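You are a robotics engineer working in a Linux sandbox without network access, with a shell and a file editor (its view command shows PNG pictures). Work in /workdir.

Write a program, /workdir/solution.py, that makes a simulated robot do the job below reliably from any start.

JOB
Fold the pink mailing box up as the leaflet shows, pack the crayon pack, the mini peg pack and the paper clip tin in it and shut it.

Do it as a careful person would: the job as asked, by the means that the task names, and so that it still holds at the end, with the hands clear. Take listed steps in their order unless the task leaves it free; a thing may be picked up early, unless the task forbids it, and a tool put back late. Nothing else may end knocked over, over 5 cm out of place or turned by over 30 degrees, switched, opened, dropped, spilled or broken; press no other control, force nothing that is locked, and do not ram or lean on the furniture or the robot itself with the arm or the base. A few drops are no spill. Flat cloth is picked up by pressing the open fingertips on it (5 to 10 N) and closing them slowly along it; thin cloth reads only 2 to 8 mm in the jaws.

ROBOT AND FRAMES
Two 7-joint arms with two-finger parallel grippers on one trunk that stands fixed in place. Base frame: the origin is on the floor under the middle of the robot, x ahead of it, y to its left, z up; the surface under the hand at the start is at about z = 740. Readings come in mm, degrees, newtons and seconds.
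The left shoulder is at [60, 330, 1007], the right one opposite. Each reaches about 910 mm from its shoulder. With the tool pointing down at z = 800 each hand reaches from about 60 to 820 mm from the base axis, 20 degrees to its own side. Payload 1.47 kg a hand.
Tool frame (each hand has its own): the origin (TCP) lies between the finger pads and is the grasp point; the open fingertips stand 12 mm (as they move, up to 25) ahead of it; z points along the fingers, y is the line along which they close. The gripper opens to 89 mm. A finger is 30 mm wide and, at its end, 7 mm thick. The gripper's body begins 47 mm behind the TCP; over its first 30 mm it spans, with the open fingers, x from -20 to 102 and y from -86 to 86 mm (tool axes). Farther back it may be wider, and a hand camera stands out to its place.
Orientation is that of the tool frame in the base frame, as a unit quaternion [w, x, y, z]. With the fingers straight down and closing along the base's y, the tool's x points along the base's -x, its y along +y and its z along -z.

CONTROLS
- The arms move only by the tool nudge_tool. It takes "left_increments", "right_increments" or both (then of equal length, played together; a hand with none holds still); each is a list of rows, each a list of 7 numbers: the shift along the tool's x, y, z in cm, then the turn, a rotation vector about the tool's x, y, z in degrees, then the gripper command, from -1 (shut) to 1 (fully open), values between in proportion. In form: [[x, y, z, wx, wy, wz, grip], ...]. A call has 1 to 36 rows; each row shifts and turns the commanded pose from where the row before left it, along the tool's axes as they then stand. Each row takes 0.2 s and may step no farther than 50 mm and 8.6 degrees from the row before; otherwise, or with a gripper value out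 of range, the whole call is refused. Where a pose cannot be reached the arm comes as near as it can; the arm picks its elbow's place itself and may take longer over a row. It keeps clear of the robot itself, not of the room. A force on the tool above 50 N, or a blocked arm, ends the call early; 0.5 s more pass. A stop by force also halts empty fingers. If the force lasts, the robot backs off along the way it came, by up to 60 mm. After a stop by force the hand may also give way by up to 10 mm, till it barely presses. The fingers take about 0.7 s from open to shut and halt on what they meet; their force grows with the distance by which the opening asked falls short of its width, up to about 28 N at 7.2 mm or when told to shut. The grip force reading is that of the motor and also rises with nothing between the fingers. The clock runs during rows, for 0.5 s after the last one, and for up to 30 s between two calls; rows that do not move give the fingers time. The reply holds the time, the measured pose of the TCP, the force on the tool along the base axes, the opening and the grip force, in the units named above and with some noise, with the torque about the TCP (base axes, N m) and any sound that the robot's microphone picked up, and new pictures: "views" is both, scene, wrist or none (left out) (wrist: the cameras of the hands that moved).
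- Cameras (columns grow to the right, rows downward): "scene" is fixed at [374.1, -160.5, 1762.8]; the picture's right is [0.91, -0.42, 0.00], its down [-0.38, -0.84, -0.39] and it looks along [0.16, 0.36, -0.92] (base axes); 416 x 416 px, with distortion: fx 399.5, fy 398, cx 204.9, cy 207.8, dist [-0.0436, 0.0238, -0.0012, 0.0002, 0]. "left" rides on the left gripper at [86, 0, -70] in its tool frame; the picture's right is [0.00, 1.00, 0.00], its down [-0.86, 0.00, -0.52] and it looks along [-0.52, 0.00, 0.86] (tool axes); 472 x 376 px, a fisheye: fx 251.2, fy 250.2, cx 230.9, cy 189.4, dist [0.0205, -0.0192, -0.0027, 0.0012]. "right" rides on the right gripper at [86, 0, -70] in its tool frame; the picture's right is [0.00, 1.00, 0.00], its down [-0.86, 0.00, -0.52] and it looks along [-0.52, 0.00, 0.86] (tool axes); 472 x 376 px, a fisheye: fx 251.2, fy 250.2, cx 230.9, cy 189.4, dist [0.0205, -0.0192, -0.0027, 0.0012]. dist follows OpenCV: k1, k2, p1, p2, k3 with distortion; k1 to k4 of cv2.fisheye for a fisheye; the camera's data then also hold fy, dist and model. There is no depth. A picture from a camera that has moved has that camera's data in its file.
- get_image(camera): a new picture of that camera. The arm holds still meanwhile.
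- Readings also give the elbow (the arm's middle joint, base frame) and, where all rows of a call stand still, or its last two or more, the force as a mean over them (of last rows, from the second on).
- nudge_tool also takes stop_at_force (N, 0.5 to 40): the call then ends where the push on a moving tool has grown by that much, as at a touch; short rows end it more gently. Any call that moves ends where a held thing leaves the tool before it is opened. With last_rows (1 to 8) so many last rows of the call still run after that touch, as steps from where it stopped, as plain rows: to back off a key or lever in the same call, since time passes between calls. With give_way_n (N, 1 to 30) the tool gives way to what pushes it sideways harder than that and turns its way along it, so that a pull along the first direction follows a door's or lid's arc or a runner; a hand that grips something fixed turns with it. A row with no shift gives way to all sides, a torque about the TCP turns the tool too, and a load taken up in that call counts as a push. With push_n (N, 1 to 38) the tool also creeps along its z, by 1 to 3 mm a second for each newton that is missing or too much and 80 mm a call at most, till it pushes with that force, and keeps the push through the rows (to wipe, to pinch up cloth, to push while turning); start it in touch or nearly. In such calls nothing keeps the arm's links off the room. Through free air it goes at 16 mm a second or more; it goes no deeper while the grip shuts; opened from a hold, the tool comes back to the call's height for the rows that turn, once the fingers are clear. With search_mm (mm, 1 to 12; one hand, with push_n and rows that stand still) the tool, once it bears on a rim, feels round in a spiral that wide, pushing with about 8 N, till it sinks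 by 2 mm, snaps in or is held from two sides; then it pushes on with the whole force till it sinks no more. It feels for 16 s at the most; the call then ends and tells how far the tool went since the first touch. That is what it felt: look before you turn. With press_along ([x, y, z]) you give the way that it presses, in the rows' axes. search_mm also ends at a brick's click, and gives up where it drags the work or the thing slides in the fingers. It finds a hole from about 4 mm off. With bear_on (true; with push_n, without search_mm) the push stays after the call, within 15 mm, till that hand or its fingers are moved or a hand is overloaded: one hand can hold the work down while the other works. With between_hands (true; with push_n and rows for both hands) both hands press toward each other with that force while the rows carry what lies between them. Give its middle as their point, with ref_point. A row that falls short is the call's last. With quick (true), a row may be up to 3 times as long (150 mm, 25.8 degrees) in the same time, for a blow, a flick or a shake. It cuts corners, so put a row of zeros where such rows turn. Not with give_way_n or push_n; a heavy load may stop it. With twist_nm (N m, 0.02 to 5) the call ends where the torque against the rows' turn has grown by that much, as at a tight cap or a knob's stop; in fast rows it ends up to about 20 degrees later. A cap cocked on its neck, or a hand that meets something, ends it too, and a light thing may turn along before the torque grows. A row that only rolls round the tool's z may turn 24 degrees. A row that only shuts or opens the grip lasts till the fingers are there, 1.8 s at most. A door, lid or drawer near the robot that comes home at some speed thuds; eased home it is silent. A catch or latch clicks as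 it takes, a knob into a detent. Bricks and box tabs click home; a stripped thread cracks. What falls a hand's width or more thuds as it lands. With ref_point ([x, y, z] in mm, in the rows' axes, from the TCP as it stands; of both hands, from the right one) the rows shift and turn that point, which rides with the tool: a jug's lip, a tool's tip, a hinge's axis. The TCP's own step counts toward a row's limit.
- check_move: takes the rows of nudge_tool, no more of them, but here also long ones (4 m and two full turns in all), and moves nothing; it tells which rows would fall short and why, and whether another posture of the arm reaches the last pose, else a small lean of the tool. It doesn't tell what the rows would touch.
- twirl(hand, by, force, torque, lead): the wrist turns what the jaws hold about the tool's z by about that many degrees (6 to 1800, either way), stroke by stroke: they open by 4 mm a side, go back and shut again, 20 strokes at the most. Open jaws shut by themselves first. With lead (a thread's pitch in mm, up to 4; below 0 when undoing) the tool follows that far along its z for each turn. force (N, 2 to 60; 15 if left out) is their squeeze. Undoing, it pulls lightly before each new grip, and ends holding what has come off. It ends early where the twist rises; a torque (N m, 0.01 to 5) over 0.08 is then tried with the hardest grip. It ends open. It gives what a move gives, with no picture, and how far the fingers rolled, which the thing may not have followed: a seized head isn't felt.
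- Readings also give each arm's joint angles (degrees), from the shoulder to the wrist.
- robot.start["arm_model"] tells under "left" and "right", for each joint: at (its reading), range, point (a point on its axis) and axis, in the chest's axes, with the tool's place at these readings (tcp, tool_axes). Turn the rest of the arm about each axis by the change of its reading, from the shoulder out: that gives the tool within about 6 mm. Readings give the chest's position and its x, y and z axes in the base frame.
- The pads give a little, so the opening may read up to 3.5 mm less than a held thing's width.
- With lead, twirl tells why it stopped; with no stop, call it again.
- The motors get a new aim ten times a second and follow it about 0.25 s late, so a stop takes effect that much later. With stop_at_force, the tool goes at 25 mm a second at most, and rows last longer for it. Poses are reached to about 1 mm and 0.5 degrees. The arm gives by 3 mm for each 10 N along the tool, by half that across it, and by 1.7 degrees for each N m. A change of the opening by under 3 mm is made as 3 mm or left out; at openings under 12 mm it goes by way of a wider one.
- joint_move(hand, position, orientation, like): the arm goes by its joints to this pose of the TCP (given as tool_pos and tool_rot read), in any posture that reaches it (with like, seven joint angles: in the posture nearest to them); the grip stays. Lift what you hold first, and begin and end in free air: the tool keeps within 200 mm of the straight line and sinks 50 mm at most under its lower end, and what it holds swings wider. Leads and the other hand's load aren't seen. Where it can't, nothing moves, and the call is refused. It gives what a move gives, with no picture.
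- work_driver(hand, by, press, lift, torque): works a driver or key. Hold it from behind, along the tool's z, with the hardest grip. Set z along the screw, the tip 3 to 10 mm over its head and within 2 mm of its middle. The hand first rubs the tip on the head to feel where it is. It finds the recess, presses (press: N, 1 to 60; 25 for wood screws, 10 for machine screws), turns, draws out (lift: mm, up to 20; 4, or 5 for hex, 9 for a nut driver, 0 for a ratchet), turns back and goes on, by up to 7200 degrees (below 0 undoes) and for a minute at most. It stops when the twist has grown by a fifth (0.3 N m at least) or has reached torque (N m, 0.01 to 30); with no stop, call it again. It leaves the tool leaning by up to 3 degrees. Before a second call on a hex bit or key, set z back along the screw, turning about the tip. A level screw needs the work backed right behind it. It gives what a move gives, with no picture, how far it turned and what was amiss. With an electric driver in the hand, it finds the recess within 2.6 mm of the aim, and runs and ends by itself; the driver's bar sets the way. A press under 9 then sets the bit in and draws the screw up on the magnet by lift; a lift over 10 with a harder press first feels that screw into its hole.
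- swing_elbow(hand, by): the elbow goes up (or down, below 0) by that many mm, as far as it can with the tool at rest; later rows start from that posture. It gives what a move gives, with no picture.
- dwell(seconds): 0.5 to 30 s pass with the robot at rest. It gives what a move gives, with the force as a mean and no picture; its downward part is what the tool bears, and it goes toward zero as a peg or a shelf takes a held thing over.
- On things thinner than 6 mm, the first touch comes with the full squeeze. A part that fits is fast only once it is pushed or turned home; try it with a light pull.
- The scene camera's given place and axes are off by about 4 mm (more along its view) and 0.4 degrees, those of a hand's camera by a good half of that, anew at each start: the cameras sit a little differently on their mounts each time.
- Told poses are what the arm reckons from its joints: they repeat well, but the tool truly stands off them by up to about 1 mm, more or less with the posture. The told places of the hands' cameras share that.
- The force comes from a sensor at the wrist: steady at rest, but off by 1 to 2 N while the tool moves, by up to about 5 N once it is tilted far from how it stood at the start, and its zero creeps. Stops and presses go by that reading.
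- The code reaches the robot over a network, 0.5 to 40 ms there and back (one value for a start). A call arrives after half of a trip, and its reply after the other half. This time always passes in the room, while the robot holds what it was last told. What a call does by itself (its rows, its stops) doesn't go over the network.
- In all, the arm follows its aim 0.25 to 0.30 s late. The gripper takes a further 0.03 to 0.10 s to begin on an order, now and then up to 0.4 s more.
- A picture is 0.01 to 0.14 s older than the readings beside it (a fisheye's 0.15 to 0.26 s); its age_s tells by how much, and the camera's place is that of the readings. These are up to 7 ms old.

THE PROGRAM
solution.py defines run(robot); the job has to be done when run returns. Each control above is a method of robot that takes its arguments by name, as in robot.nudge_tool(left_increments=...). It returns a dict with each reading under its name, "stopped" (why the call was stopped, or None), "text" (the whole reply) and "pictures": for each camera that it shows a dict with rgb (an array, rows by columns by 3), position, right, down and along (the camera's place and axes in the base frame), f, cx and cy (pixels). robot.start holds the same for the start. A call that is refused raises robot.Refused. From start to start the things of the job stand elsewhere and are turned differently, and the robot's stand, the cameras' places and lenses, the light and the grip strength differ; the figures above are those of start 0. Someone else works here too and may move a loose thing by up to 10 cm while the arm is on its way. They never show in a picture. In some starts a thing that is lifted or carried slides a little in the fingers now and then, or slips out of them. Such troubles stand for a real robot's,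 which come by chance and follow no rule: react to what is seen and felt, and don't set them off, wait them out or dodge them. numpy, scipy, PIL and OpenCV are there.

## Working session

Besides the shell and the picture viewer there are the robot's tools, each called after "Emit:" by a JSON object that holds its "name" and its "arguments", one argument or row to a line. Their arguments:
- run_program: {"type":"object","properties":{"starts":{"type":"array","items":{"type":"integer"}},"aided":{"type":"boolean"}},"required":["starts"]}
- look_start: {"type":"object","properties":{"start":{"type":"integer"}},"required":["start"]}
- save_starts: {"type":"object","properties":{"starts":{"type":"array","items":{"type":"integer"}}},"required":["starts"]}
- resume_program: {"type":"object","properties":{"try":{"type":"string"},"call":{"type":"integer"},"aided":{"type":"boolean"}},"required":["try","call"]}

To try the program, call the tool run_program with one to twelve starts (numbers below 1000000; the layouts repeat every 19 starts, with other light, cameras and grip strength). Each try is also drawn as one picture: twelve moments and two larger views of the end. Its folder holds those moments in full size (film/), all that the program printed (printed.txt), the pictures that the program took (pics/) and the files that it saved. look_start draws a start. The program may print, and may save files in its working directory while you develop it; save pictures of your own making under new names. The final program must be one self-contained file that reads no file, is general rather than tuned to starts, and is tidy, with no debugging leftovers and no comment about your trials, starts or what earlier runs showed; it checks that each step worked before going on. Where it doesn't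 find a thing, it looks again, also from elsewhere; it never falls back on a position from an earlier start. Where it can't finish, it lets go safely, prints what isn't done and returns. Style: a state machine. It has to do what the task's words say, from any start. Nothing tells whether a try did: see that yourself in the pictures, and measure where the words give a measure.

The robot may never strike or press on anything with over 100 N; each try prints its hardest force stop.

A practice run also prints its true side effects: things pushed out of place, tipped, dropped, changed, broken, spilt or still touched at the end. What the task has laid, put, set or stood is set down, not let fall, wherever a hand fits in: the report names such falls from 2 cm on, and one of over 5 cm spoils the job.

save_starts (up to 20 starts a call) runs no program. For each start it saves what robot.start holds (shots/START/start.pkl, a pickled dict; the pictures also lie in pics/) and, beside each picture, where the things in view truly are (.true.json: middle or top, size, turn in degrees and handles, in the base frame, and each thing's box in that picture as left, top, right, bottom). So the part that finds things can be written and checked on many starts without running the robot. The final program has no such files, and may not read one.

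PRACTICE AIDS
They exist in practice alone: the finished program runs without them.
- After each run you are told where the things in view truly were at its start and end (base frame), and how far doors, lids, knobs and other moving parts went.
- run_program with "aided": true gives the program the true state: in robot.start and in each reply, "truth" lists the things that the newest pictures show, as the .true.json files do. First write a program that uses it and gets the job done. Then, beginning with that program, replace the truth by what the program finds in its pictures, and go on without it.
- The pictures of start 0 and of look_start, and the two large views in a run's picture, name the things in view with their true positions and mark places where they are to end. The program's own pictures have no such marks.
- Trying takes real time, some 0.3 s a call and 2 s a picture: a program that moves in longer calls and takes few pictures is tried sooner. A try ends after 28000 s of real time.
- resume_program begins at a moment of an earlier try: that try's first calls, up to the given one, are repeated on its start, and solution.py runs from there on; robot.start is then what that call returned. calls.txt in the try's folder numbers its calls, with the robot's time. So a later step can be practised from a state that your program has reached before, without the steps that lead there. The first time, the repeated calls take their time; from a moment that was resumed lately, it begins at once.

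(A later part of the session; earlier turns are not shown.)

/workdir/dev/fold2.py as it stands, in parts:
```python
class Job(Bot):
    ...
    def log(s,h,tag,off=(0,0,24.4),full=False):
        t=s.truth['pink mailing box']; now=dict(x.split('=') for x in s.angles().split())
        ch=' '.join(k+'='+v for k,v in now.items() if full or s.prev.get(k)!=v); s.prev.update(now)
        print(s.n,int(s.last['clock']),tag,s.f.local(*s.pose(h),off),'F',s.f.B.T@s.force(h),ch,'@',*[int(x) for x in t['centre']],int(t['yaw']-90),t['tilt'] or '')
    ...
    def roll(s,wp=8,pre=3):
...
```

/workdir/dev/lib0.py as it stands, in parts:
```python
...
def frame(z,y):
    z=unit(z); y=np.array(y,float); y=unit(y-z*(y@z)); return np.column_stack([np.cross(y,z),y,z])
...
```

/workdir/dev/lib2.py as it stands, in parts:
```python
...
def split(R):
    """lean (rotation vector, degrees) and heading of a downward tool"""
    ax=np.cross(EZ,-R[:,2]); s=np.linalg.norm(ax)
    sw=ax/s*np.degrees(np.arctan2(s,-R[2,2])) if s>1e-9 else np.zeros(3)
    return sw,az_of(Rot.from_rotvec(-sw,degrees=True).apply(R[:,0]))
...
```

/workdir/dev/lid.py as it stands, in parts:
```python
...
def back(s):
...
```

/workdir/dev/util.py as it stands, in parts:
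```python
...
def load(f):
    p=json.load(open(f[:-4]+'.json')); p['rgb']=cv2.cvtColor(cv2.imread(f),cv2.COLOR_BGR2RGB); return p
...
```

View /workdir/v/a.png

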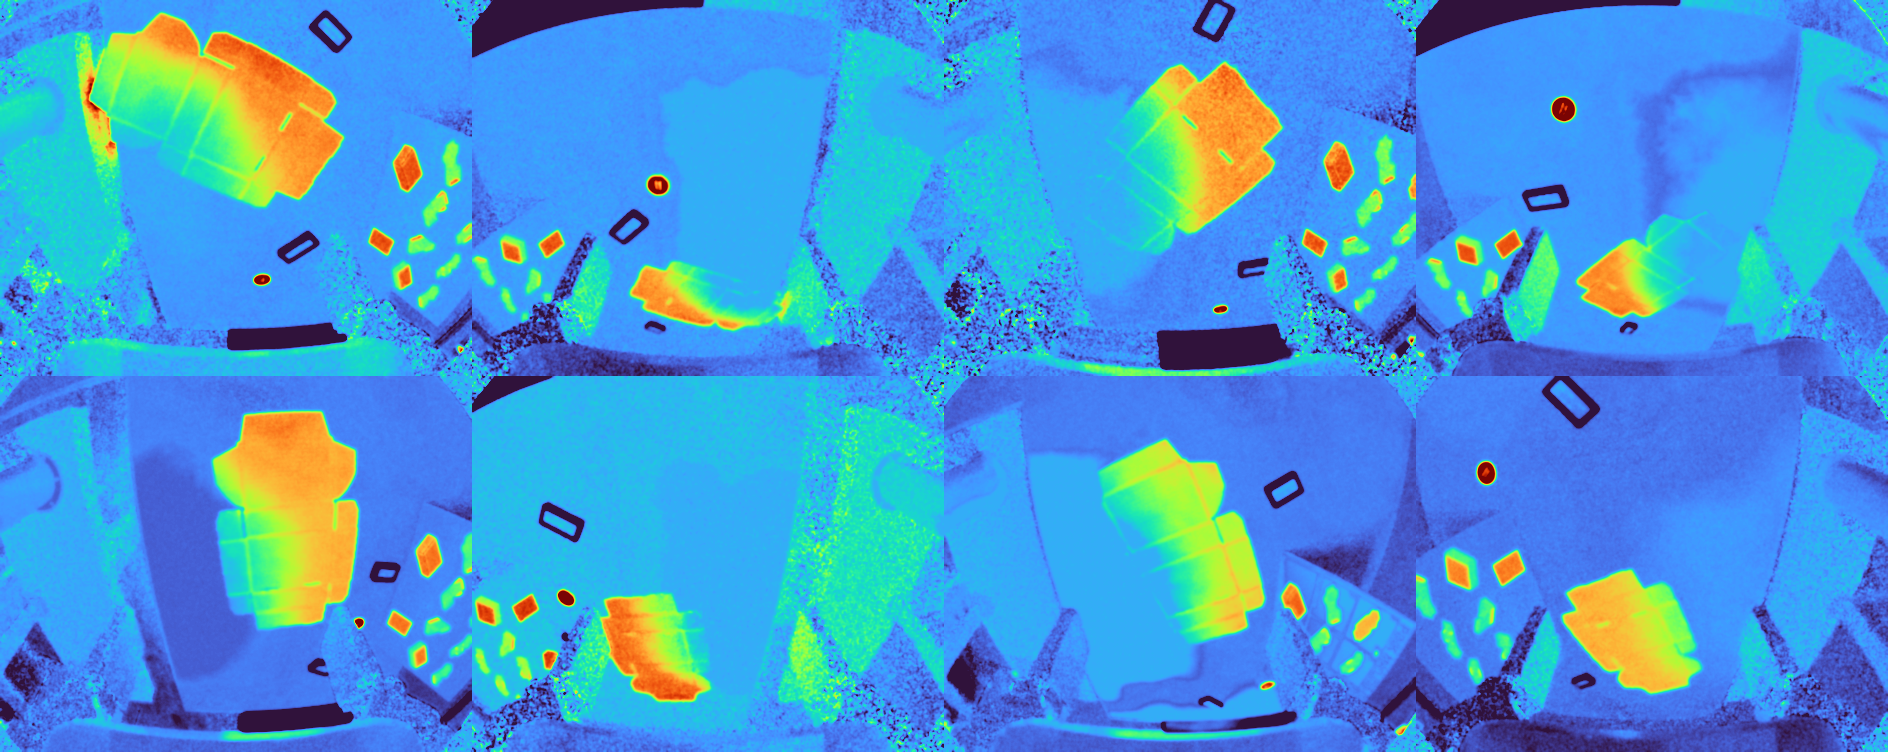

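View /workdir/v/b.png

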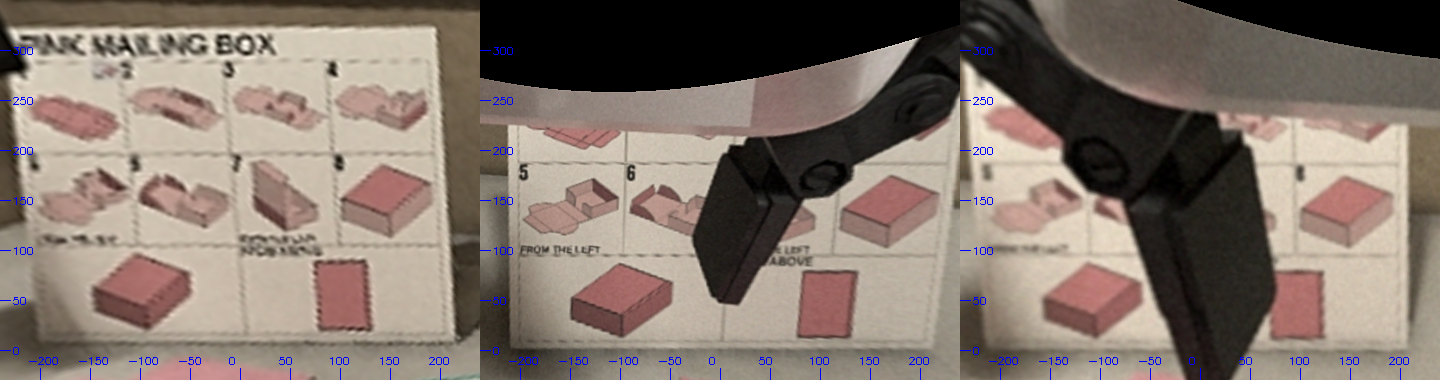

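```bash
mkdir -p /workdir/src; cd /workdir/src; cat > a_head.py <<'E'
"""Fold the pink mailing box as its leaflet shows, pack three things in it and shut it.

Lengths are in mm, angles in degrees, forces in newtons. In the box's own frame the origin lies on
the table under the middle of the bottom, x points to the front wall, y across the box and z up.
The box is first dragged to a work place where its front points to the robot's right, so that the
right hand works at the front and the left hand at the lid. One hand always holds the card down
while the other one folds; creases are bent past their aim, because the card springs back.
"""
import cv2
import numpy as np
from scipy.optimize import least_squares
from scipy.spatial.transform import Rotation

TABLE = 740.0
EX, EY, EZ = np.eye(3)
OTHER = {'left': 'right', 'right': 'left'}
SIDE = {'left': 1, 'right': -1}
FRONT_HAND, BACK_HAND = 'right', 'left'
WORK_ANGLE = -90.0


class Trouble(Exception):
    """A step did not work; it may be tried again."""


# ------------------------------------------------------------------------------------- geometry

def vec(*values):
    return np.array(values, float)


def sin(angle):
    return np.sin(np.radians(angle))


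def cos(angle):
    return np.cos(np.radians(angle))


def wrap(angle, period=360):
    return (angle + period / 2) % period - period / 2


def length(vector):
    return np.linalg.norm(vector, axis=-1)


def heading(angle):
    return vec(cos(angle), sin(angle), 0)


def azimuth(vector):
    return float(np.degrees(np.arctan2(vector[1], vector[0])))


def turn(rotation_vector):
    return Rotation.from_rotvec(np.radians(rotation_vector)).as_matrix()


def turn_between(first, second):
    """The rotation vector from one orientation to another, in the axes of the first."""
    return np.degrees(Rotation.from_matrix(first.T @ second).as_rotvec())


def downward(roll, toward=0.0, lean=0.0):
    """A tool that points down with its camera at azimuth `roll`, its wrist leaning `toward`."""
    return turn(lean * heading(toward + 90)) @ turn(roll * EZ) @ np.diag([1.0, -1.0, -1.0])


def lean_and_roll(rot):
    """Splits a downward tool's orientation into a lean (rotation vector) and a roll."""
    axis = np.cross(EZ, -rot[:, 2])
    lean = axis / (length(axis) + 1e-12) * np.degrees(np.arctan2(length(axis), -rot[2, 2]))
    return lean, azimuth(turn(-lean) @ rot[:, 0])


def steps(first, last, size):
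    """Even steps of at most `size` from `first` (left out) to `last`."""
    return np.linspace(first, last, int(np.ceil(abs(last - first) / size - 1e-9)) + 1)[1:]


def grid(xs, ys, z):
    x, y = np.meshgrid(xs, ys, indexing='ij')
    return np.stack([x, y, np.full(x.shape, float(z))], -1)


class Frame:
    """A place and a heading on the table."""

    def __init__(self, x, y, angle):
        self.origin, self.angle, self.axes = vec(x, y, TABLE), float(angle), turn(angle * EZ)

    def world(self, points):
        return np.asarray(points, float) @ self.axes.T + self.origin

    def local(self, points):
        return (np.asarray(points, float) - self.origin) @ self.axes

    def moved(self, x, y, angle=0.0):
        return Frame(self.origin[0] + x, self.origin[1] + y, self.angle + angle)

    def pose(self, point, rot, spot=(0, 0, 0)):
        """The tool pose that puts `spot` (tool axes) at `point`, both `point` and `rot` local."""
        return self.world(vec(*point) - rot @ vec(*spot)), self.axes @ rot


E
cat > b_model.py <<'E'
# --------------------------------------------------------------------------------------- models

CARD = 3.0
HALF_DEPTH, HALF_WIDTH = 66.5, 86.5
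WALL, LID, FLAP, WING = 53.5, 122.0, 45.0, 44.6
EAR_HINGE, WING_HINGE = 63.5, 81.4
RIM = WALL + CARD


class Panel:
    """One panel of the blank: its outline as it lies flat, and the crease that joins its parent."""

    def __init__(self, parent, hinge, out, outline):
        self.parent, self.hinge, self.out = parent, vec(*hinge, CARD / 2), vec(*out, 0)
        self.outline = np.array([(x, y, CARD / 2) for x, y in outline])
        self.reach = float(np.max((self.outline - self.hinge) @ self.out))
        self.low, self.high = self.outline.min(0) - CARD / 2 * EZ, self.outline.max(0) + CARD / 2 * EZ
        points, normals = [], []
        for start, end in zip(self.outline, np.roll(self.outline, -1, 0)):
            count = int(round(length(end - start) / 7))
            normal = np.cross(end - start, EZ) / length(end - start)
            normal *= np.sign(normal @ (start - self.outline.mean(0)))
            points += [start + (end - start) * (i + 0.5) / count for i in range(count)]
            normals += [normal] * count
        self.points, self.normals = np.array(points), np.array(normals)
        self.cut = ~self.on_crease(self.points) if parent else np.zeros(len(points), bool)

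    def on_crease(self, points):
        return np.abs((points - self.hinge) @ self.out) < 0.6

    def ray(self, angle):
        """The direction from the crease to the free edge, at this fold angle."""
        return self.out * cos(angle) + EZ * sin(angle)


def side(sign):
    return 'side%+d' % sign


def ear(end, sign):
    return '%s ear%+d' % ('front' if end > 0 else 'back', sign)


def wing(sign):
    return 'wing%+d' % sign


def make_panels():
    def strip(parent, start, end, width, end_width):
        outline = [(start, width), (end, end_width), (end, -end_width), (start, -width)]
        return Panel(parent, (start, 0), (np.sign(end - start), 0), outline)

    panels = {'bottom': strip(None, -HALF_DEPTH, HALF_DEPTH, HALF_WIDTH, HALF_WIDTH),
              'front wall': strip('bottom', HALF_DEPTH, 120, 86.5, 86.5),
              'wall top': strip('front wall', 120, 126.5, 84, 84),
              'inner wall': strip('wall top', 126.5, 178, 83, 80),
              'back wall': strip('bottom', -HALF_DEPTH, -120, 86.5, 86.5),
              'lid': strip('back wall', -120, -242, WING_HINGE, WING_HINGE),
              'flap': strip('lid', -242, -242 - FLAP, 80, 70)}
    side_shape = [(-EAR_HINGE, HALF_WIDTH), (-EAR_HINGE, 138), (EAR_HINGE, 138), (EAR_HINGE, HALF_WIDTH)]
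    ear_shape = [(EAR_HINGE, 89.5), (EAR_HINGE, 136.5), (105, 136.5), (122, 127), (122, 89.5)]
    wing_shape = [(-124, WING_HINGE), (-127, 92), (-133, 101), (-145, 112), (-160, 120), (-175, 126),
                  (-220, 126), (-235, WING_HINGE)]
    for s in (1, -1):
        panels[side(s)] = Panel('bottom', (0, s * HALF_WIDTH), (0, s), [(x, s * y) for x, y in side_shape])
        panels[wing(s)] = Panel('lid', (0, s * WING_HINGE), (0, s), [(x, s * y) for x, y in wing_shape])
        for e in (1, -1):
            panels[ear(e, s)] = Panel(side(s), (e * EAR_HINGE, 0), (e, 0), [(e * x, s * y) for x, y in ear_shape])
    for panel in panels.values():
        if panel.parent:
            panels[panel.parent].cut &= ~panel.on_crease(panels[panel.parent].points)
    return panels


PANELS = make_panels()
BLANK_MIDDLE = vec(-55, 0, 0)


def family(name):
    """A panel and all that hang on it."""
    return [name] + [n for child, panel in PANELS.items() if panel.parent == name for n in family(child)]


def place_panels(frame, angles):
    """For each panel, the rotation and shift that take its flat outline to where it is now."""
    places = {'bottom': (frame.axes, frame.origin)}
    for name, panel in PANELS.items():
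        if panel.parent:
            rot, shift = places[panel.parent]
            if angles.get(name):
                folded = rot @ turn(angles[name] * np.cross(panel.out, EZ))
                rot, shift = folded, shift + (rot - folded) @ panel.hinge
            places[name] = rot, shift
    return places


def tip(width):
    """How far the fingertips stand ahead of the TCP at this opening."""
    return float(np.interp(width, [0, 11, 22, 45, 67, 89], [24.4, 25, 25.1, 23.4, 19.5, 12.2]))


def hand_blocks(width):
    """The hand's outline as blocks in tool axes: (lower corner, upper corner) each."""
    half, end, knuckle = width / 2, tip(width), np.interp(width, [0, 44, 89], [53, 71, 86])
    link = (knuckle + half + 12) / 2
    return np.array([[(-15, half, end - 55), (15, half + 11.5, end)],
                     [(-15, -half - 11.5, end - 55), (15, -half, end)],
                     [(-13, half, -45), (13, link, -28)],
                     [(-13, -link, -45), (13, -half, -28)],
                     [(-13, -knuckle, -62), (13, knuckle, -45)],
                     [(-22, -51, -100), (31, 51, -45)],
                     [(-36, -46, -155), (36, 46, -100)],
                     [(-56, -17, -118), (-30, 17, -82)],
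                     [(-42, -42, -292), (42, 42, -155)],
                     [(36, -6, -125), (80, 6, -88)],
                     [(76, -17, -98), (110, 17, -66)]], float)


def hand_corners(position, rot, width):
    """Points all over the hand, in the base frame."""
    points = [np.stack(np.meshgrid(*[np.linspace(a, b, int((b - a) / 30) + 2) for a, b in block.T]), -1)
              .reshape(-1, 3) for block in hand_blocks(width)]
    return np.vstack(points) @ rot.T + position


def hand_gap(first, second):
    """The least distance between two hands, each given as (position, orientation, opening)."""
    gaps = []
    for one, (position, rot, width) in ((first, second), (second, first)):
        points, blocks = ((hand_corners(*one) - position) @ rot)[:, None], hand_blocks(width)
        outside = np.maximum(blocks[:, 0] - points, points - blocks[:, 1])
        gaps.append((length(np.maximum(outside, 0)) + np.minimum(outside.max(2), 0)).min())
    return min(gaps)


def reach_left(hand, position, rot):
    """How much farther from its shoulder the arm could take this pose."""
    wrist = position - 247 * rot[:, 2] - vec(60, 330 * SIDE[hand], 1007)
    aside = length(wrist - (wrist @ rot[:, 2]) * rot[:, 2])
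    return 649 - np.hypot(aside - 76, wrist @ rot[:, 2])


def blocked(eye, points, blocks):
    """Which sight lines from `eye` to `points` pass one of the blocks (rot, shift, low, high)."""
    hit = np.zeros(len(points), bool)
    for rot, shift, low, high in blocks:
        start, way = (eye - shift) @ rot, (points - eye) @ rot + 1e-9
        near, far = (low - start) / way, (high - start) / way
        enter, leave = np.minimum(near, far).max(1), np.maximum(near, far).min(1)
        hit |= (enter < leave) & (leave > 0) & (enter < 1)
    return hit


class Thing:
    """A thing to pack: its top's size, its colour, and its place in the box (x, y, heading)."""

    def __init__(self, name, size, colour, berth):
        self.name, self.size, self.colour, self.berth = name, size, colour, berth
        self.round = size[0] == size[1]
        self.radius = size[0] / 2 if self.round else np.hypot(*size) / 2
        self.frame = None


THING_HEIGHT = 16.0

# The leaflet is a board that leans back; its pink drawings lie at (across, up the slope) on it.
LEAFLET_WIDTH, LEAFLET_SLOPE, LEAFLET_DEPTH = 420.0, 54.0, 195.0
LEAFLET_DRAWINGS = [(-100, 52), (105, 48), (-153, 142), (-52, 142), (48, 142), (153, 145),
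                    (-157, 228), (-55, 235), (50, 235), (155, 235)]


E
cat > c_vision.py <<'E'
# --------------------------------------------------------------------------------------- vision

def pink(r, g, b):
    return np.minimum(r + b - 2 * g, 4 * (r - b) + 0.2)


def teal(r, g, b):
    return np.minimum(g - r, 1.5 * (b - r))


def yellow(r, g, b):
    return np.minimum(g - b, r - b)


def purple(r, g, b):
    return np.minimum(b - g, 2 * (b - r))


class Camera:
    """What is learnt about a hand's camera: its colour cast and how it sits on its mount."""

    def __init__(self):
        self.white = None
        self.mount = np.zeros(6)


class Picture:
    """A fisheye picture, with the hands that stand in its way."""

    def __init__(self, data, camera, hands):
        self.data, self.camera = data, camera
        self.eye = vec(*data['position'])
        self.axes = np.array([data['right'], data['down'], data['along']], float)
        self.rgb = cv2.GaussianBlur(np.asarray(data['rgb'], np.float32), (0, 0), 0.6)
        self.blocks = [(rot, position, low - 4, high + 4) for position, rot, width in hands
                       for low, high in hand_blocks(width)[:9 if length(position - self.eye) < 115 else None]]
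        self.bright = self.rgb.mean(2)
        if camera.white is None:
            plain = self.rgb[(self.bright > 90) & (self.rgb.max(2) < 245)]
            camera.white = np.median(plain / plain.mean(1, keepdims=True), 0).astype(np.float32)
        red, green, blue = np.moveaxis(self.rgb, 2, 0)
        self.card = (red + blue - 2 * green) / (cv2.GaussianBlur(self.bright, (0, 0), 5) + 15)

    def colour(self, measure):
        """A colour measure of each pixel, whatever the light."""
        balanced = self.rgb / self.camera.white
        return measure(*np.moveaxis(balanced / (balanced.mean(2, keepdims=True) + 15), 2, 0))

    def project(self, points, mount=None):
        mount = self.camera.mount if mount is None else mount
        rays = (points - self.eye) @ self.axes.T - mount[:3]
        rays = rays - np.cross(np.radians(mount[3:]), rays)
        radius = length(rays[..., :2]) + 1e-9
        angle = np.minimum(np.arctan2(radius, rays[..., 2]), 1.4)
        bent = angle * np.polyval(list(self.data['dist'])[::-1] + [1], angle ** 2)
        focal, centre = vec(self.data['f'], self.data['fy']), vec(self.data['cx'], self.data['cy'])
        return rays[..., :2] * (bent / radius)[..., None] * focal + centre

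    def shows(self, points, margin=2):
        """Which points lie inside the picture with no hand before them."""
        flat = points.reshape(-1, 3)
        pixels = self.project(flat)
        seen = ((pixels >= margin) & (pixels < vec(*self.bright.shape[::-1]) - 1 - margin)).all(1)
        seen &= length(pixels - vec(self.data['cx'], self.data['cy'])) < self.data['f'] - margin
        seen[seen] = ~blocked(self.eye, flat[seen], self.blocks)
        return seen.reshape(points.shape[:-1])

    def read(self, image, points):
        return read_pixels(image, self.project(points))


def read_pixels(image, pixels):
    pixels = np.asarray(pixels, np.float32)
    rows = pixels.reshape(len(pixels), -1, 2)
    values = cv2.remap(image, rows, None, cv2.INTER_LINEAR, borderMode=cv2.BORDER_REPLICATE)
    return values.reshape(pixels.shape[:-1])


def find_blank(pictures):
    """Where the flat blank matches the pink on the table best."""
    cell = 5.0
    xs, ys = np.arange(-100, 1150, cell), np.arange(-750, 750, cell)
    table = grid(xs, ys, TABLE + CARD)
    votes, weights = np.zeros(table.shape[:2]), np.zeros(table.shape[:2])
    for picture in pictures:
        colour, bright = picture.read(picture.colour(pink), table), picture.read(picture.bright, table)
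        vote = np.clip((colour - 0.1) / 0.07, -1, 1)
        vote[(bright > 235) & (vote < 0)] = 0
        vote[bright < 30] = -0.3
        weight = picture.shows(table) * (300 / length(table - picture.eye)) ** 2
        votes, weights = votes + vote * weight, weights + weight
    evidence = (votes / (weights + 0.03)).astype(np.float32)
    best = (0.0, None)
    for angle in range(-180, 180, 3):
        shape = np.zeros((111, 111), np.uint8)
        for panel in PANELS.values():
            corners = ((panel.outline - BLANK_MIDDLE) @ turn(angle * EZ).T)[:, 1::-1] / cell + 55
            cv2.fillPoly(shape, [np.round(corners * 16).astype(np.int32)], 1, shift=4)
        pattern = (2.0 * shape - cv2.dilate(shape, np.ones((9, 9), np.uint8))).astype(np.float32)
        match = cv2.matchTemplate(evidence, pattern, cv2.TM_CCORR) / np.abs(pattern).sum()
        i, j = np.unravel_index(match.argmax(), match.shape)
        if match[i, j] > best[0]:
            origin = Frame(xs[i + 55], ys[j + 55], angle).world(-BLANK_MIDDLE)
            best = match[i, j], Frame(*origin[:2], angle)
    return best[1] if best[0] > 0.35 else None


def card_edges(picture, places, names):
    """The points of these panels' edges where the picture should show the pink end.

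    Gives each point's panel, its flat place, its pixel and the picture's direction out of the pink.
    """
    blocks = {name: (*places[name], PANELS[name].low, PANELS[name].high) for name in PANELS}
    owners, flats, pixels, normals = [], [], [], []
    for name in names:
        panel, (rot, shift) = PANELS[name], places[name]
        eye = (picture.eye - shift) @ rot
        flat = panel.points + np.sign(eye[2] - CARD / 2) * CARD / 2 * EZ
        sight = (eye - flat) / length(eye - flat)[:, None]
        facing = np.abs(sight[:, 2])
        depth = (2.5 / np.maximum(facing, 0.2))[:, None] * panel.normals
        edge, inner, outer = (p @ rot.T + shift for p in (flat, flat - depth, flat + depth))
        others = [block for other, block in blocks.items() if other != name]
        rim = panel.cut & ((sight * panel.normals).sum(1) > 0.5)
        use = (facing > 0.12) & picture.shows(edge, 6) & ~blocked(picture.eye, inner, others)
        beyond = np.where(rim[:, None], edge + 2 * sight @ rot.T, outer - 150 * sight @ rot.T)
        use &= ~blocked(picture.eye, beyond, others)
        pixel = picture.project(edge)
        along = picture.project(edge + np.cross(panel.normals, EZ) @ rot.T) - pixel
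        normal = along[:, ::-1] * [1, -1] / (length(along)[:, None] + 1e-9)
        normal *= np.sign((normal * (picture.project(outer) - pixel)).sum(1))[:, None]
        owners += [name] * int(use.sum())
        flats.append(flat[use])
        pixels.append(pixel[use])
        normals.append(normal[use])
    return np.array(owners), np.vstack(flats), np.vstack(pixels), np.vstack(normals)


def pink_drop(picture, pixels, normals, offsets):
    """How much the pink fades across each edge point, at these offsets along its normal."""
    across = normals[:, None, None] * offsets[:, None, None]
    along = (normals[:, ::-1] * [1, -1])[:, None, None] * np.arange(-2, 3)[:, None]
    middle, half = pixels[:, None, None] + across + along, 1.3 * normals[:, None, None]
    return (read_pixels(picture.card, middle - half) - read_pixels(picture.card, middle + half)).mean(2)


def match_edges(picture, places, names, search):
    """Finds the edges in the picture, within `search` mm of where they are expected."""
    owners, flats, pixels, normals = card_edges(picture, places, names)
    if len(owners) == 0:
        return owners, flats, pixels, normals
    span = max(2.5, search * picture.data['f'] / length(places['bottom'][1] - picture.eye))
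    offsets = np.arange(-np.ceil(span), np.ceil(span) + 0.1, 0.5)
    drop = pink_drop(picture, pixels, normals, offsets)
    best = np.clip((drop * (1 - 0.3 * (offsets / span) ** 2)).argmax(1), 1, len(offsets) - 2)
    before, peak, after = (drop[np.arange(len(best)), best + k] for k in (-1, 0, 1))
    good = (peak > 0.05) & (peak >= before) & (peak > after)
    found = offsets[best] + 0.25 * (before - after) / np.minimum(before - 2 * peak + after, -1e-6)
    return owners[good], flats[good], (pixels + normals * found[:, None])[good], normals[good]


def fit_box(pictures, frame, angles, names, free=(), cameras=(), searches=(8, 4, 2)):
    """Fits the box's place, the `free` creases and the `cameras`' mounts to the panels' edges.

    Gives the frame, the angles and the number of edge points that agree with them.
    """
    spread = vec(10, 10, 4, *[6] * len(free), *[2, 2, 2, 0.25, 0.25, 0.25] * len(cameras))

    def unpack(values):
        changed = {**angles, **{name: angles.get(name, 0) + values[3 + i] for i, name in enumerate(free)}}
        return frame.moved(*values[:3]), changed, dict(zip(cameras, values[3 + len(free):].reshape(-1, 6)))

    def misses(values):
        moved, changed, mounts = unpack(values)
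        places, parts = place_panels(moved, changed), []
        for picture, (owners, flats, pixels, normals) in zip(pictures, matches):
            points = np.zeros_like(flats)
            for name in set(owners):
                points[owners == name] = flats[owners == name] @ places[name][0].T + places[name][1]
            parts.append(((picture.project(points, mounts.get(picture.camera)) - pixels) * normals).sum(1))
        return np.concatenate(parts + [values / spread])

    values = np.concatenate([np.zeros(3 + len(free))] + [camera.mount for camera in cameras])
    for search in searches:
        matches = [match_edges(p, place_panels(*unpack(values)[:2]), names, search) for p in pictures]
        values = least_squares(misses, values, loss='cauchy', f_scale=search / 3, x_scale=spread, max_nfev=15).x
        for camera, mount in unpack(values)[2].items():
            camera.mount = mount
    return (*unpack(values)[:2], int((np.abs(misses(values)[:-len(values)]) < 1.2).sum()))


def crease_angle(picture, frame, angles, name, low=0, high=110):
    """The fold angle at which a panel's edges stand out best, and how strongly they do."""
    def strength(angle):
        _, _, pixels, normals = card_edges(picture, place_panels(frame, {**angles, name: angle}), family(name))
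        if len(pixels) == 0:
            return 0.0
        drops = pink_drop(picture, pixels, normals, vec(-1, 0, 1)).mean(1)
        return np.clip(drops, -0.2, 0.2).sum() / (len(drops) + 5)

    candidates = np.arange(low, high + 1, 2.0)
    strengths = [strength(angle) for angle in candidates]
    return float(candidates[np.argmax(strengths)]), max(strengths)


def find_thing(picture, thing, around, span, floor=0.0):
    """Looks for a thing's top within `span` of a point; gives its frame and how well it matches."""
    cell = 1.0 if span < 200 else 3.0
    xs, ys = (np.arange(c - span, c + span, cell) for c in around[:2])
    top = grid(xs, ys, TABLE + floor + THING_HEIGHT)
    evidence = np.clip(picture.read(picture.colour(thing.colour), top) / 0.12 - 1.3, -1, 1).astype(np.float32)
    evidence[~picture.shows(top)] = 0
    size = int((thing.radius + 8) / cell)
    spots = grid(*[np.arange(-size, size + 1) * cell] * 2, 0)
    best = (0.0, None)
    for angle in [0] if thing.round else np.arange(0, 180, 2 * cell):
        local = np.abs(spots @ turn(angle * EZ))[..., :2]
        outside = length(local) - thing.radius if thing.round else (local - vec(*thing.size) / 2).max(-1)
        if thing.round:
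            coloured, plain = (outside < -4) & (outside > -10), (outside > -1) & (outside < 6)
        else:
            coloured, plain = (outside < 0) & (outside > -5), (outside < -6) & (outside > -12)
        pattern = (coloured / coloured.sum() - plain / plain.sum()).astype(np.float32) / 2
        match = cv2.matchTemplate(evidence, pattern, cv2.TM_CCORR)
        i, j = np.unravel_index(match.argmax(), match.shape)
        if match[i, j] > best[0]:
            best = float(match[i, j]), Frame(xs[i + size], ys[j + size], angle)
    return best[1], best[0]


def find_leaflet(pictures, box):
    """The frame at the middle of the leaflet's foot, its x pointing away from the robot."""
    drawings = np.array(LEAFLET_DRAWINGS, float)
    gaps = np.array([(x, y) for x in (-104, 0, 104) for y in (100, 190)] + [(x, 50) for x in (-180, -15, 45, 170)])
    across, up = np.vstack([drawings, gaps]).T
    spots = np.stack([up * cos(LEAFLET_SLOPE), -across, up * sin(LEAFLET_SLOPE)], -1)
    weights = np.r_[np.full(len(drawings), 1 / len(drawings)), np.full(len(gaps), -1 / len(gaps))]
    images = [cv2.GaussianBlur(np.clip(p.colour(pink), 0, 0.3) * (p.bright > 45), (0, 0), 2.5) for p in pictures]
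    best = (0.0, None)
    for xs, ys, angles in ((np.arange(-250, 251, 12), np.arange(-400, 401, 12), range(-40, 41, 4)),
                           (np.arange(-15, 16, 3), np.arange(-15, 16, 3), range(-4, 5))):
        middle = best[1] or Frame(780, 50, 0)
        feet = (grid(xs, ys, 0) + middle.origin).reshape(-1, 1, 3)
        for angle in middle.angle + np.array(angles):
            points = feet + spots @ turn(angle * EZ).T
            score = sum(p.read(image, points) @ weights for p, image in zip(pictures, images)) / len(pictures)
            if score.max() > best[0]:
                best = score.max(), Frame(*feet[score.argmax(), 0, :2], angle)
    return best[1], best[0]


def find_table_edge(pictures):
    """The frame on the table's near edge, its x pointing onto the table."""
    xs, ys = np.arange(100, 420, 2.0), np.arange(-400, 401, 10.0)
    table = grid(xs, ys, TABLE)
    rise = np.zeros((len(xs) - 4, len(ys)))
    for picture in pictures:
        level, seen = np.log(picture.read(picture.bright, table) + 20), picture.shows(table)
        rise += np.clip(level[4:] - level[:-4], 0, 0.8) * seen[4:] * seen[:-4]
    best = (0.0, None)
    for angle in np.arange(-20, 20.1, 0.5):
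        rows = np.arange(len(rise))[:, None] - np.round(ys * np.tan(np.radians(angle)) / 2).astype(int)
        score = (rise[np.clip(rows, 0, len(rise) - 1), np.arange(len(ys))] * (rows >= 0)).mean(1)
        if score.max() > best[0]:
            best = score.max(), Frame(xs[score.argmax() + 2], 0, angle)
    return best[1], best[0]


E
cat > /workdir/dev/vt.py <<'E'
import glob,json,time,pickle,sys,os
for f in ('a_head','b_model','c_vision'): exec(open('/workdir/src/%s.py'%f).read())
np.set_printoptions(precision=1,suppress=True,linewidth=200)
def loadd(f):
    p=json.load(open(f[:-4]+'.json')); p['rgb']=cv2.cvtColor(cv2.imread(f),cv2.COLOR_BGR2RGB); return p
def save(n,im): cv2.imwrite('/workdir/v/'+n+'.png',cv2.cvtColor(im,cv2.COLOR_RGB2BGR))
def tile(ims,n):
    H=max(i.shape[0] for i in ims); Wd=max(i.shape[1] for i in ims)
    ims=[np.pad(i,((0,H-i.shape[0]),(0,Wd-i.shape[1]),(0,0))) for i in ims]
    while len(ims)%n: ims.append(ims[0]*0)
    return np.vstack([np.hstack(ims[r:r+n]) for r in range(0,len(ims),n)])
def mkpic(f,cam,w=89):
    d=loadd(f); r,dn,al=(np.array(d[k]) for k in ('right','down','along'))
    z=-0.5195*dn+0.8545*al; z/=length(z); x=np.cross(r,z); R=np.array([x,r,z]).T
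    return Picture(d,cam,[(np.array(d['position'])-R@vec(86,0,-70),R,w)])
def truth_frame(T):
    t=T['pink mailing box']; c=vec(*t['centre'][:2])
    ref={'right side':(0,86.5),'left side':(0,-86.5),'back wall':(-66.5,0),'front wall':(66.5,0),'lid':(-120,0),'lid flap':(-242,0),'wall top':(120,0),'inner wall':(126.5,0)}
    P=[(ref[n],T[n]['pivot'][:2]) for n in ref if n in T]+[((0,0),c)]
    A=np.array([p[0] for p in P],float); Q=np.array([p[1] for p in P],float); a=A-A.mean(0); q=Q-Q.mean(0)
    th=np.degrees(np.arctan2((a[:,0]*q[:,1]-a[:,1]*q[:,0]).sum(),(a*q).sum()))
    c=Q.mean(0)-turn(th*EZ)[:2,:2]@A.mean(0); return Frame(*c,th)
def err(f,t): return np.r_[t.local(f.origin)[:2],wrap(f.angle-t.angle)]
def dots(im,px,col,k=1):
    for p in px: cv2.circle(im,(int((p[0]+.5)*k),int((p[1]+.5)*k)),1,col,-1)
E
cd /workdir/dev; cat > vt1.py <<'E'
exec(open('vt.py').read())
ims=[]
for k in (19,25,29,40,50,71):
    d=f'/workdir/runs/036_start{k}/'; T=json.load(open(d+'truth.json'))['last']; tf=truth_frame(T)
    cams={h:Camera() for h in OTHER}; fs=sorted(glob.glob(d+'pics/*.png'))[3:]
    P=[mkpic(f,cams[f.split('_')[-1][:-4]]) for f in fs if 'scene' not in f]
    t0=time.time(); f=find_blank(P[:2]); t1=time.time()
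    f2,_,n=fit_box(P[:2],f,{},list(PANELS),searches=(14,7,3)); t2=time.time()
    f3,_,n3=fit_box(P,f2,{},list(PANELS),cameras=list(cams.values())); t3=time.time()
    L,ls=find_leaflet(P[:2],f3); t4=time.time(); E,es=find_table_edge(P[:2])
    print(k,err(f,tf),err(f2,tf),n,err(f3,tf),n3,[c.mount for c in cams.values()],vec(t1-t0,t2-t1,t3-t2,t4-t3))
    print('   leaflet',L.origin,L.angle,round(ls,3),'edge',E.origin,E.angle,round(es,2))
    for p in P[:2]:
        im=p.data['rgb'].copy(); o,fl,px,nn=match_edges(p,place_panels(f3,{}),list(PANELS),2); dots(im,px,(0,0,255))
        a,u=np.array(LEAFLET_DRAWINGS+[(x,0) for x in range(-210,211,30)],float).T
        dots(im,p.project(L.world(np.stack([u*cos(LEAFLET_SLOPE),-a,u*sin(LEAFLET_SLOPE)],-1))),(0,255,0))
        dots(im,p.project(E.world([(0,y,0) for y in range(-400,401,40)])),(255,0,0)); ims.append(im)
save('a',tile(ims,4))
E
python3 vt1.py
```

```text
19 [10.4 10.7 -6.3] [ 0.2 -1.9 -0.5] 148 [-0.4 -1.  -0.5] 781 [array([ 0.9, -1.2, -2.3, -0.1, -0.2, -0. ]), array([ 5.6, -1.8,  2.4, -0.2, -0.2,  0.4])] [0.3 0.1 1.3 0.4]
   leaflet [785.  97. 740.] 1.0 0.143 edge [224.   0. 740.] 0.0 0.75
25 [ 2.1 -5.9  1.2] [-1.2 -1.8  0.1] 117 [ 0.5 -1.5  0.5] 685 [array([-4.8, -1.7,  6.1,  0.1,  1.1, -0.8]), array([ 2.7,  0.4,  2.9, -0.3, -0.1, -0.2])] [0.4 0.2 1.2 0.3]
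   leaflet [752. 109. 740.] 0.0 0.14 edge [178.   0. 740.] 0.5 0.73
29 [-3.6 -2.8 -1.7] [-0.3  1.3 -0.6] 195 [-0.8  0.7 -0.4] 857 [array([-1.2,  0.2,  1.7, -0.1,  0.1,  0.5]), array([ 0.6,  3.7, -0.6,  0.1, -0.3,  0.4])] [0.4 0.1 0.8 0.3]
   leaflet [677.  46. 740.] 16.0 0.143 edge [180.   0. 740.] -0.5 0.78
40 [2.2 5.3 1.8] [-0.8 -0.3 -0.1] 181 [1.2 0.7 0.3] 835 [array([-1.6,  0.5,  2.7, -0.1,  0.3, -0.3]), array([ 0.4, -1.2,  3.4, -0.3,  0.3,  0. ])] [0.3 0.1 0.8 0.3]
   leaflet [863.  82. 740.] -2.0 0.154 edge [276.   0. 740.] 0.5 1.44
50 [ 0.1  3.3 -1.8] [-0.9  0.7 -0.1] 191 [0.6 0.7 0.1] 692 [array([-0.7, -1.1,  1.1, -0.3, -0.1, -0.4]), array([ 5. , -0.6,  3. , -0.3, -0.3,  0.2])] [0.3 0.1 0.7 0.3]
   leaflet [680. -47. 740.] 5.0 0.112 edge [176.   0. 740.] 0.0 0.76
71 [ 4.5 -0.9  0.2] [-3.3  4.6 -0.1] 121 [-0.2  0.4 -0. ] 761 [array([ 1. , -1.7, -0.6, -0.4,  0.1,  0.3]), array([-1.7,  0.5,  1.5, -0.2,  0.1, -0. ])] [0.3 0.2 1.1 0.3]
   leaflet [845.  40. 740.] 4.0 0.154 edge [276.   0. 740.] 0.0 1.49
```

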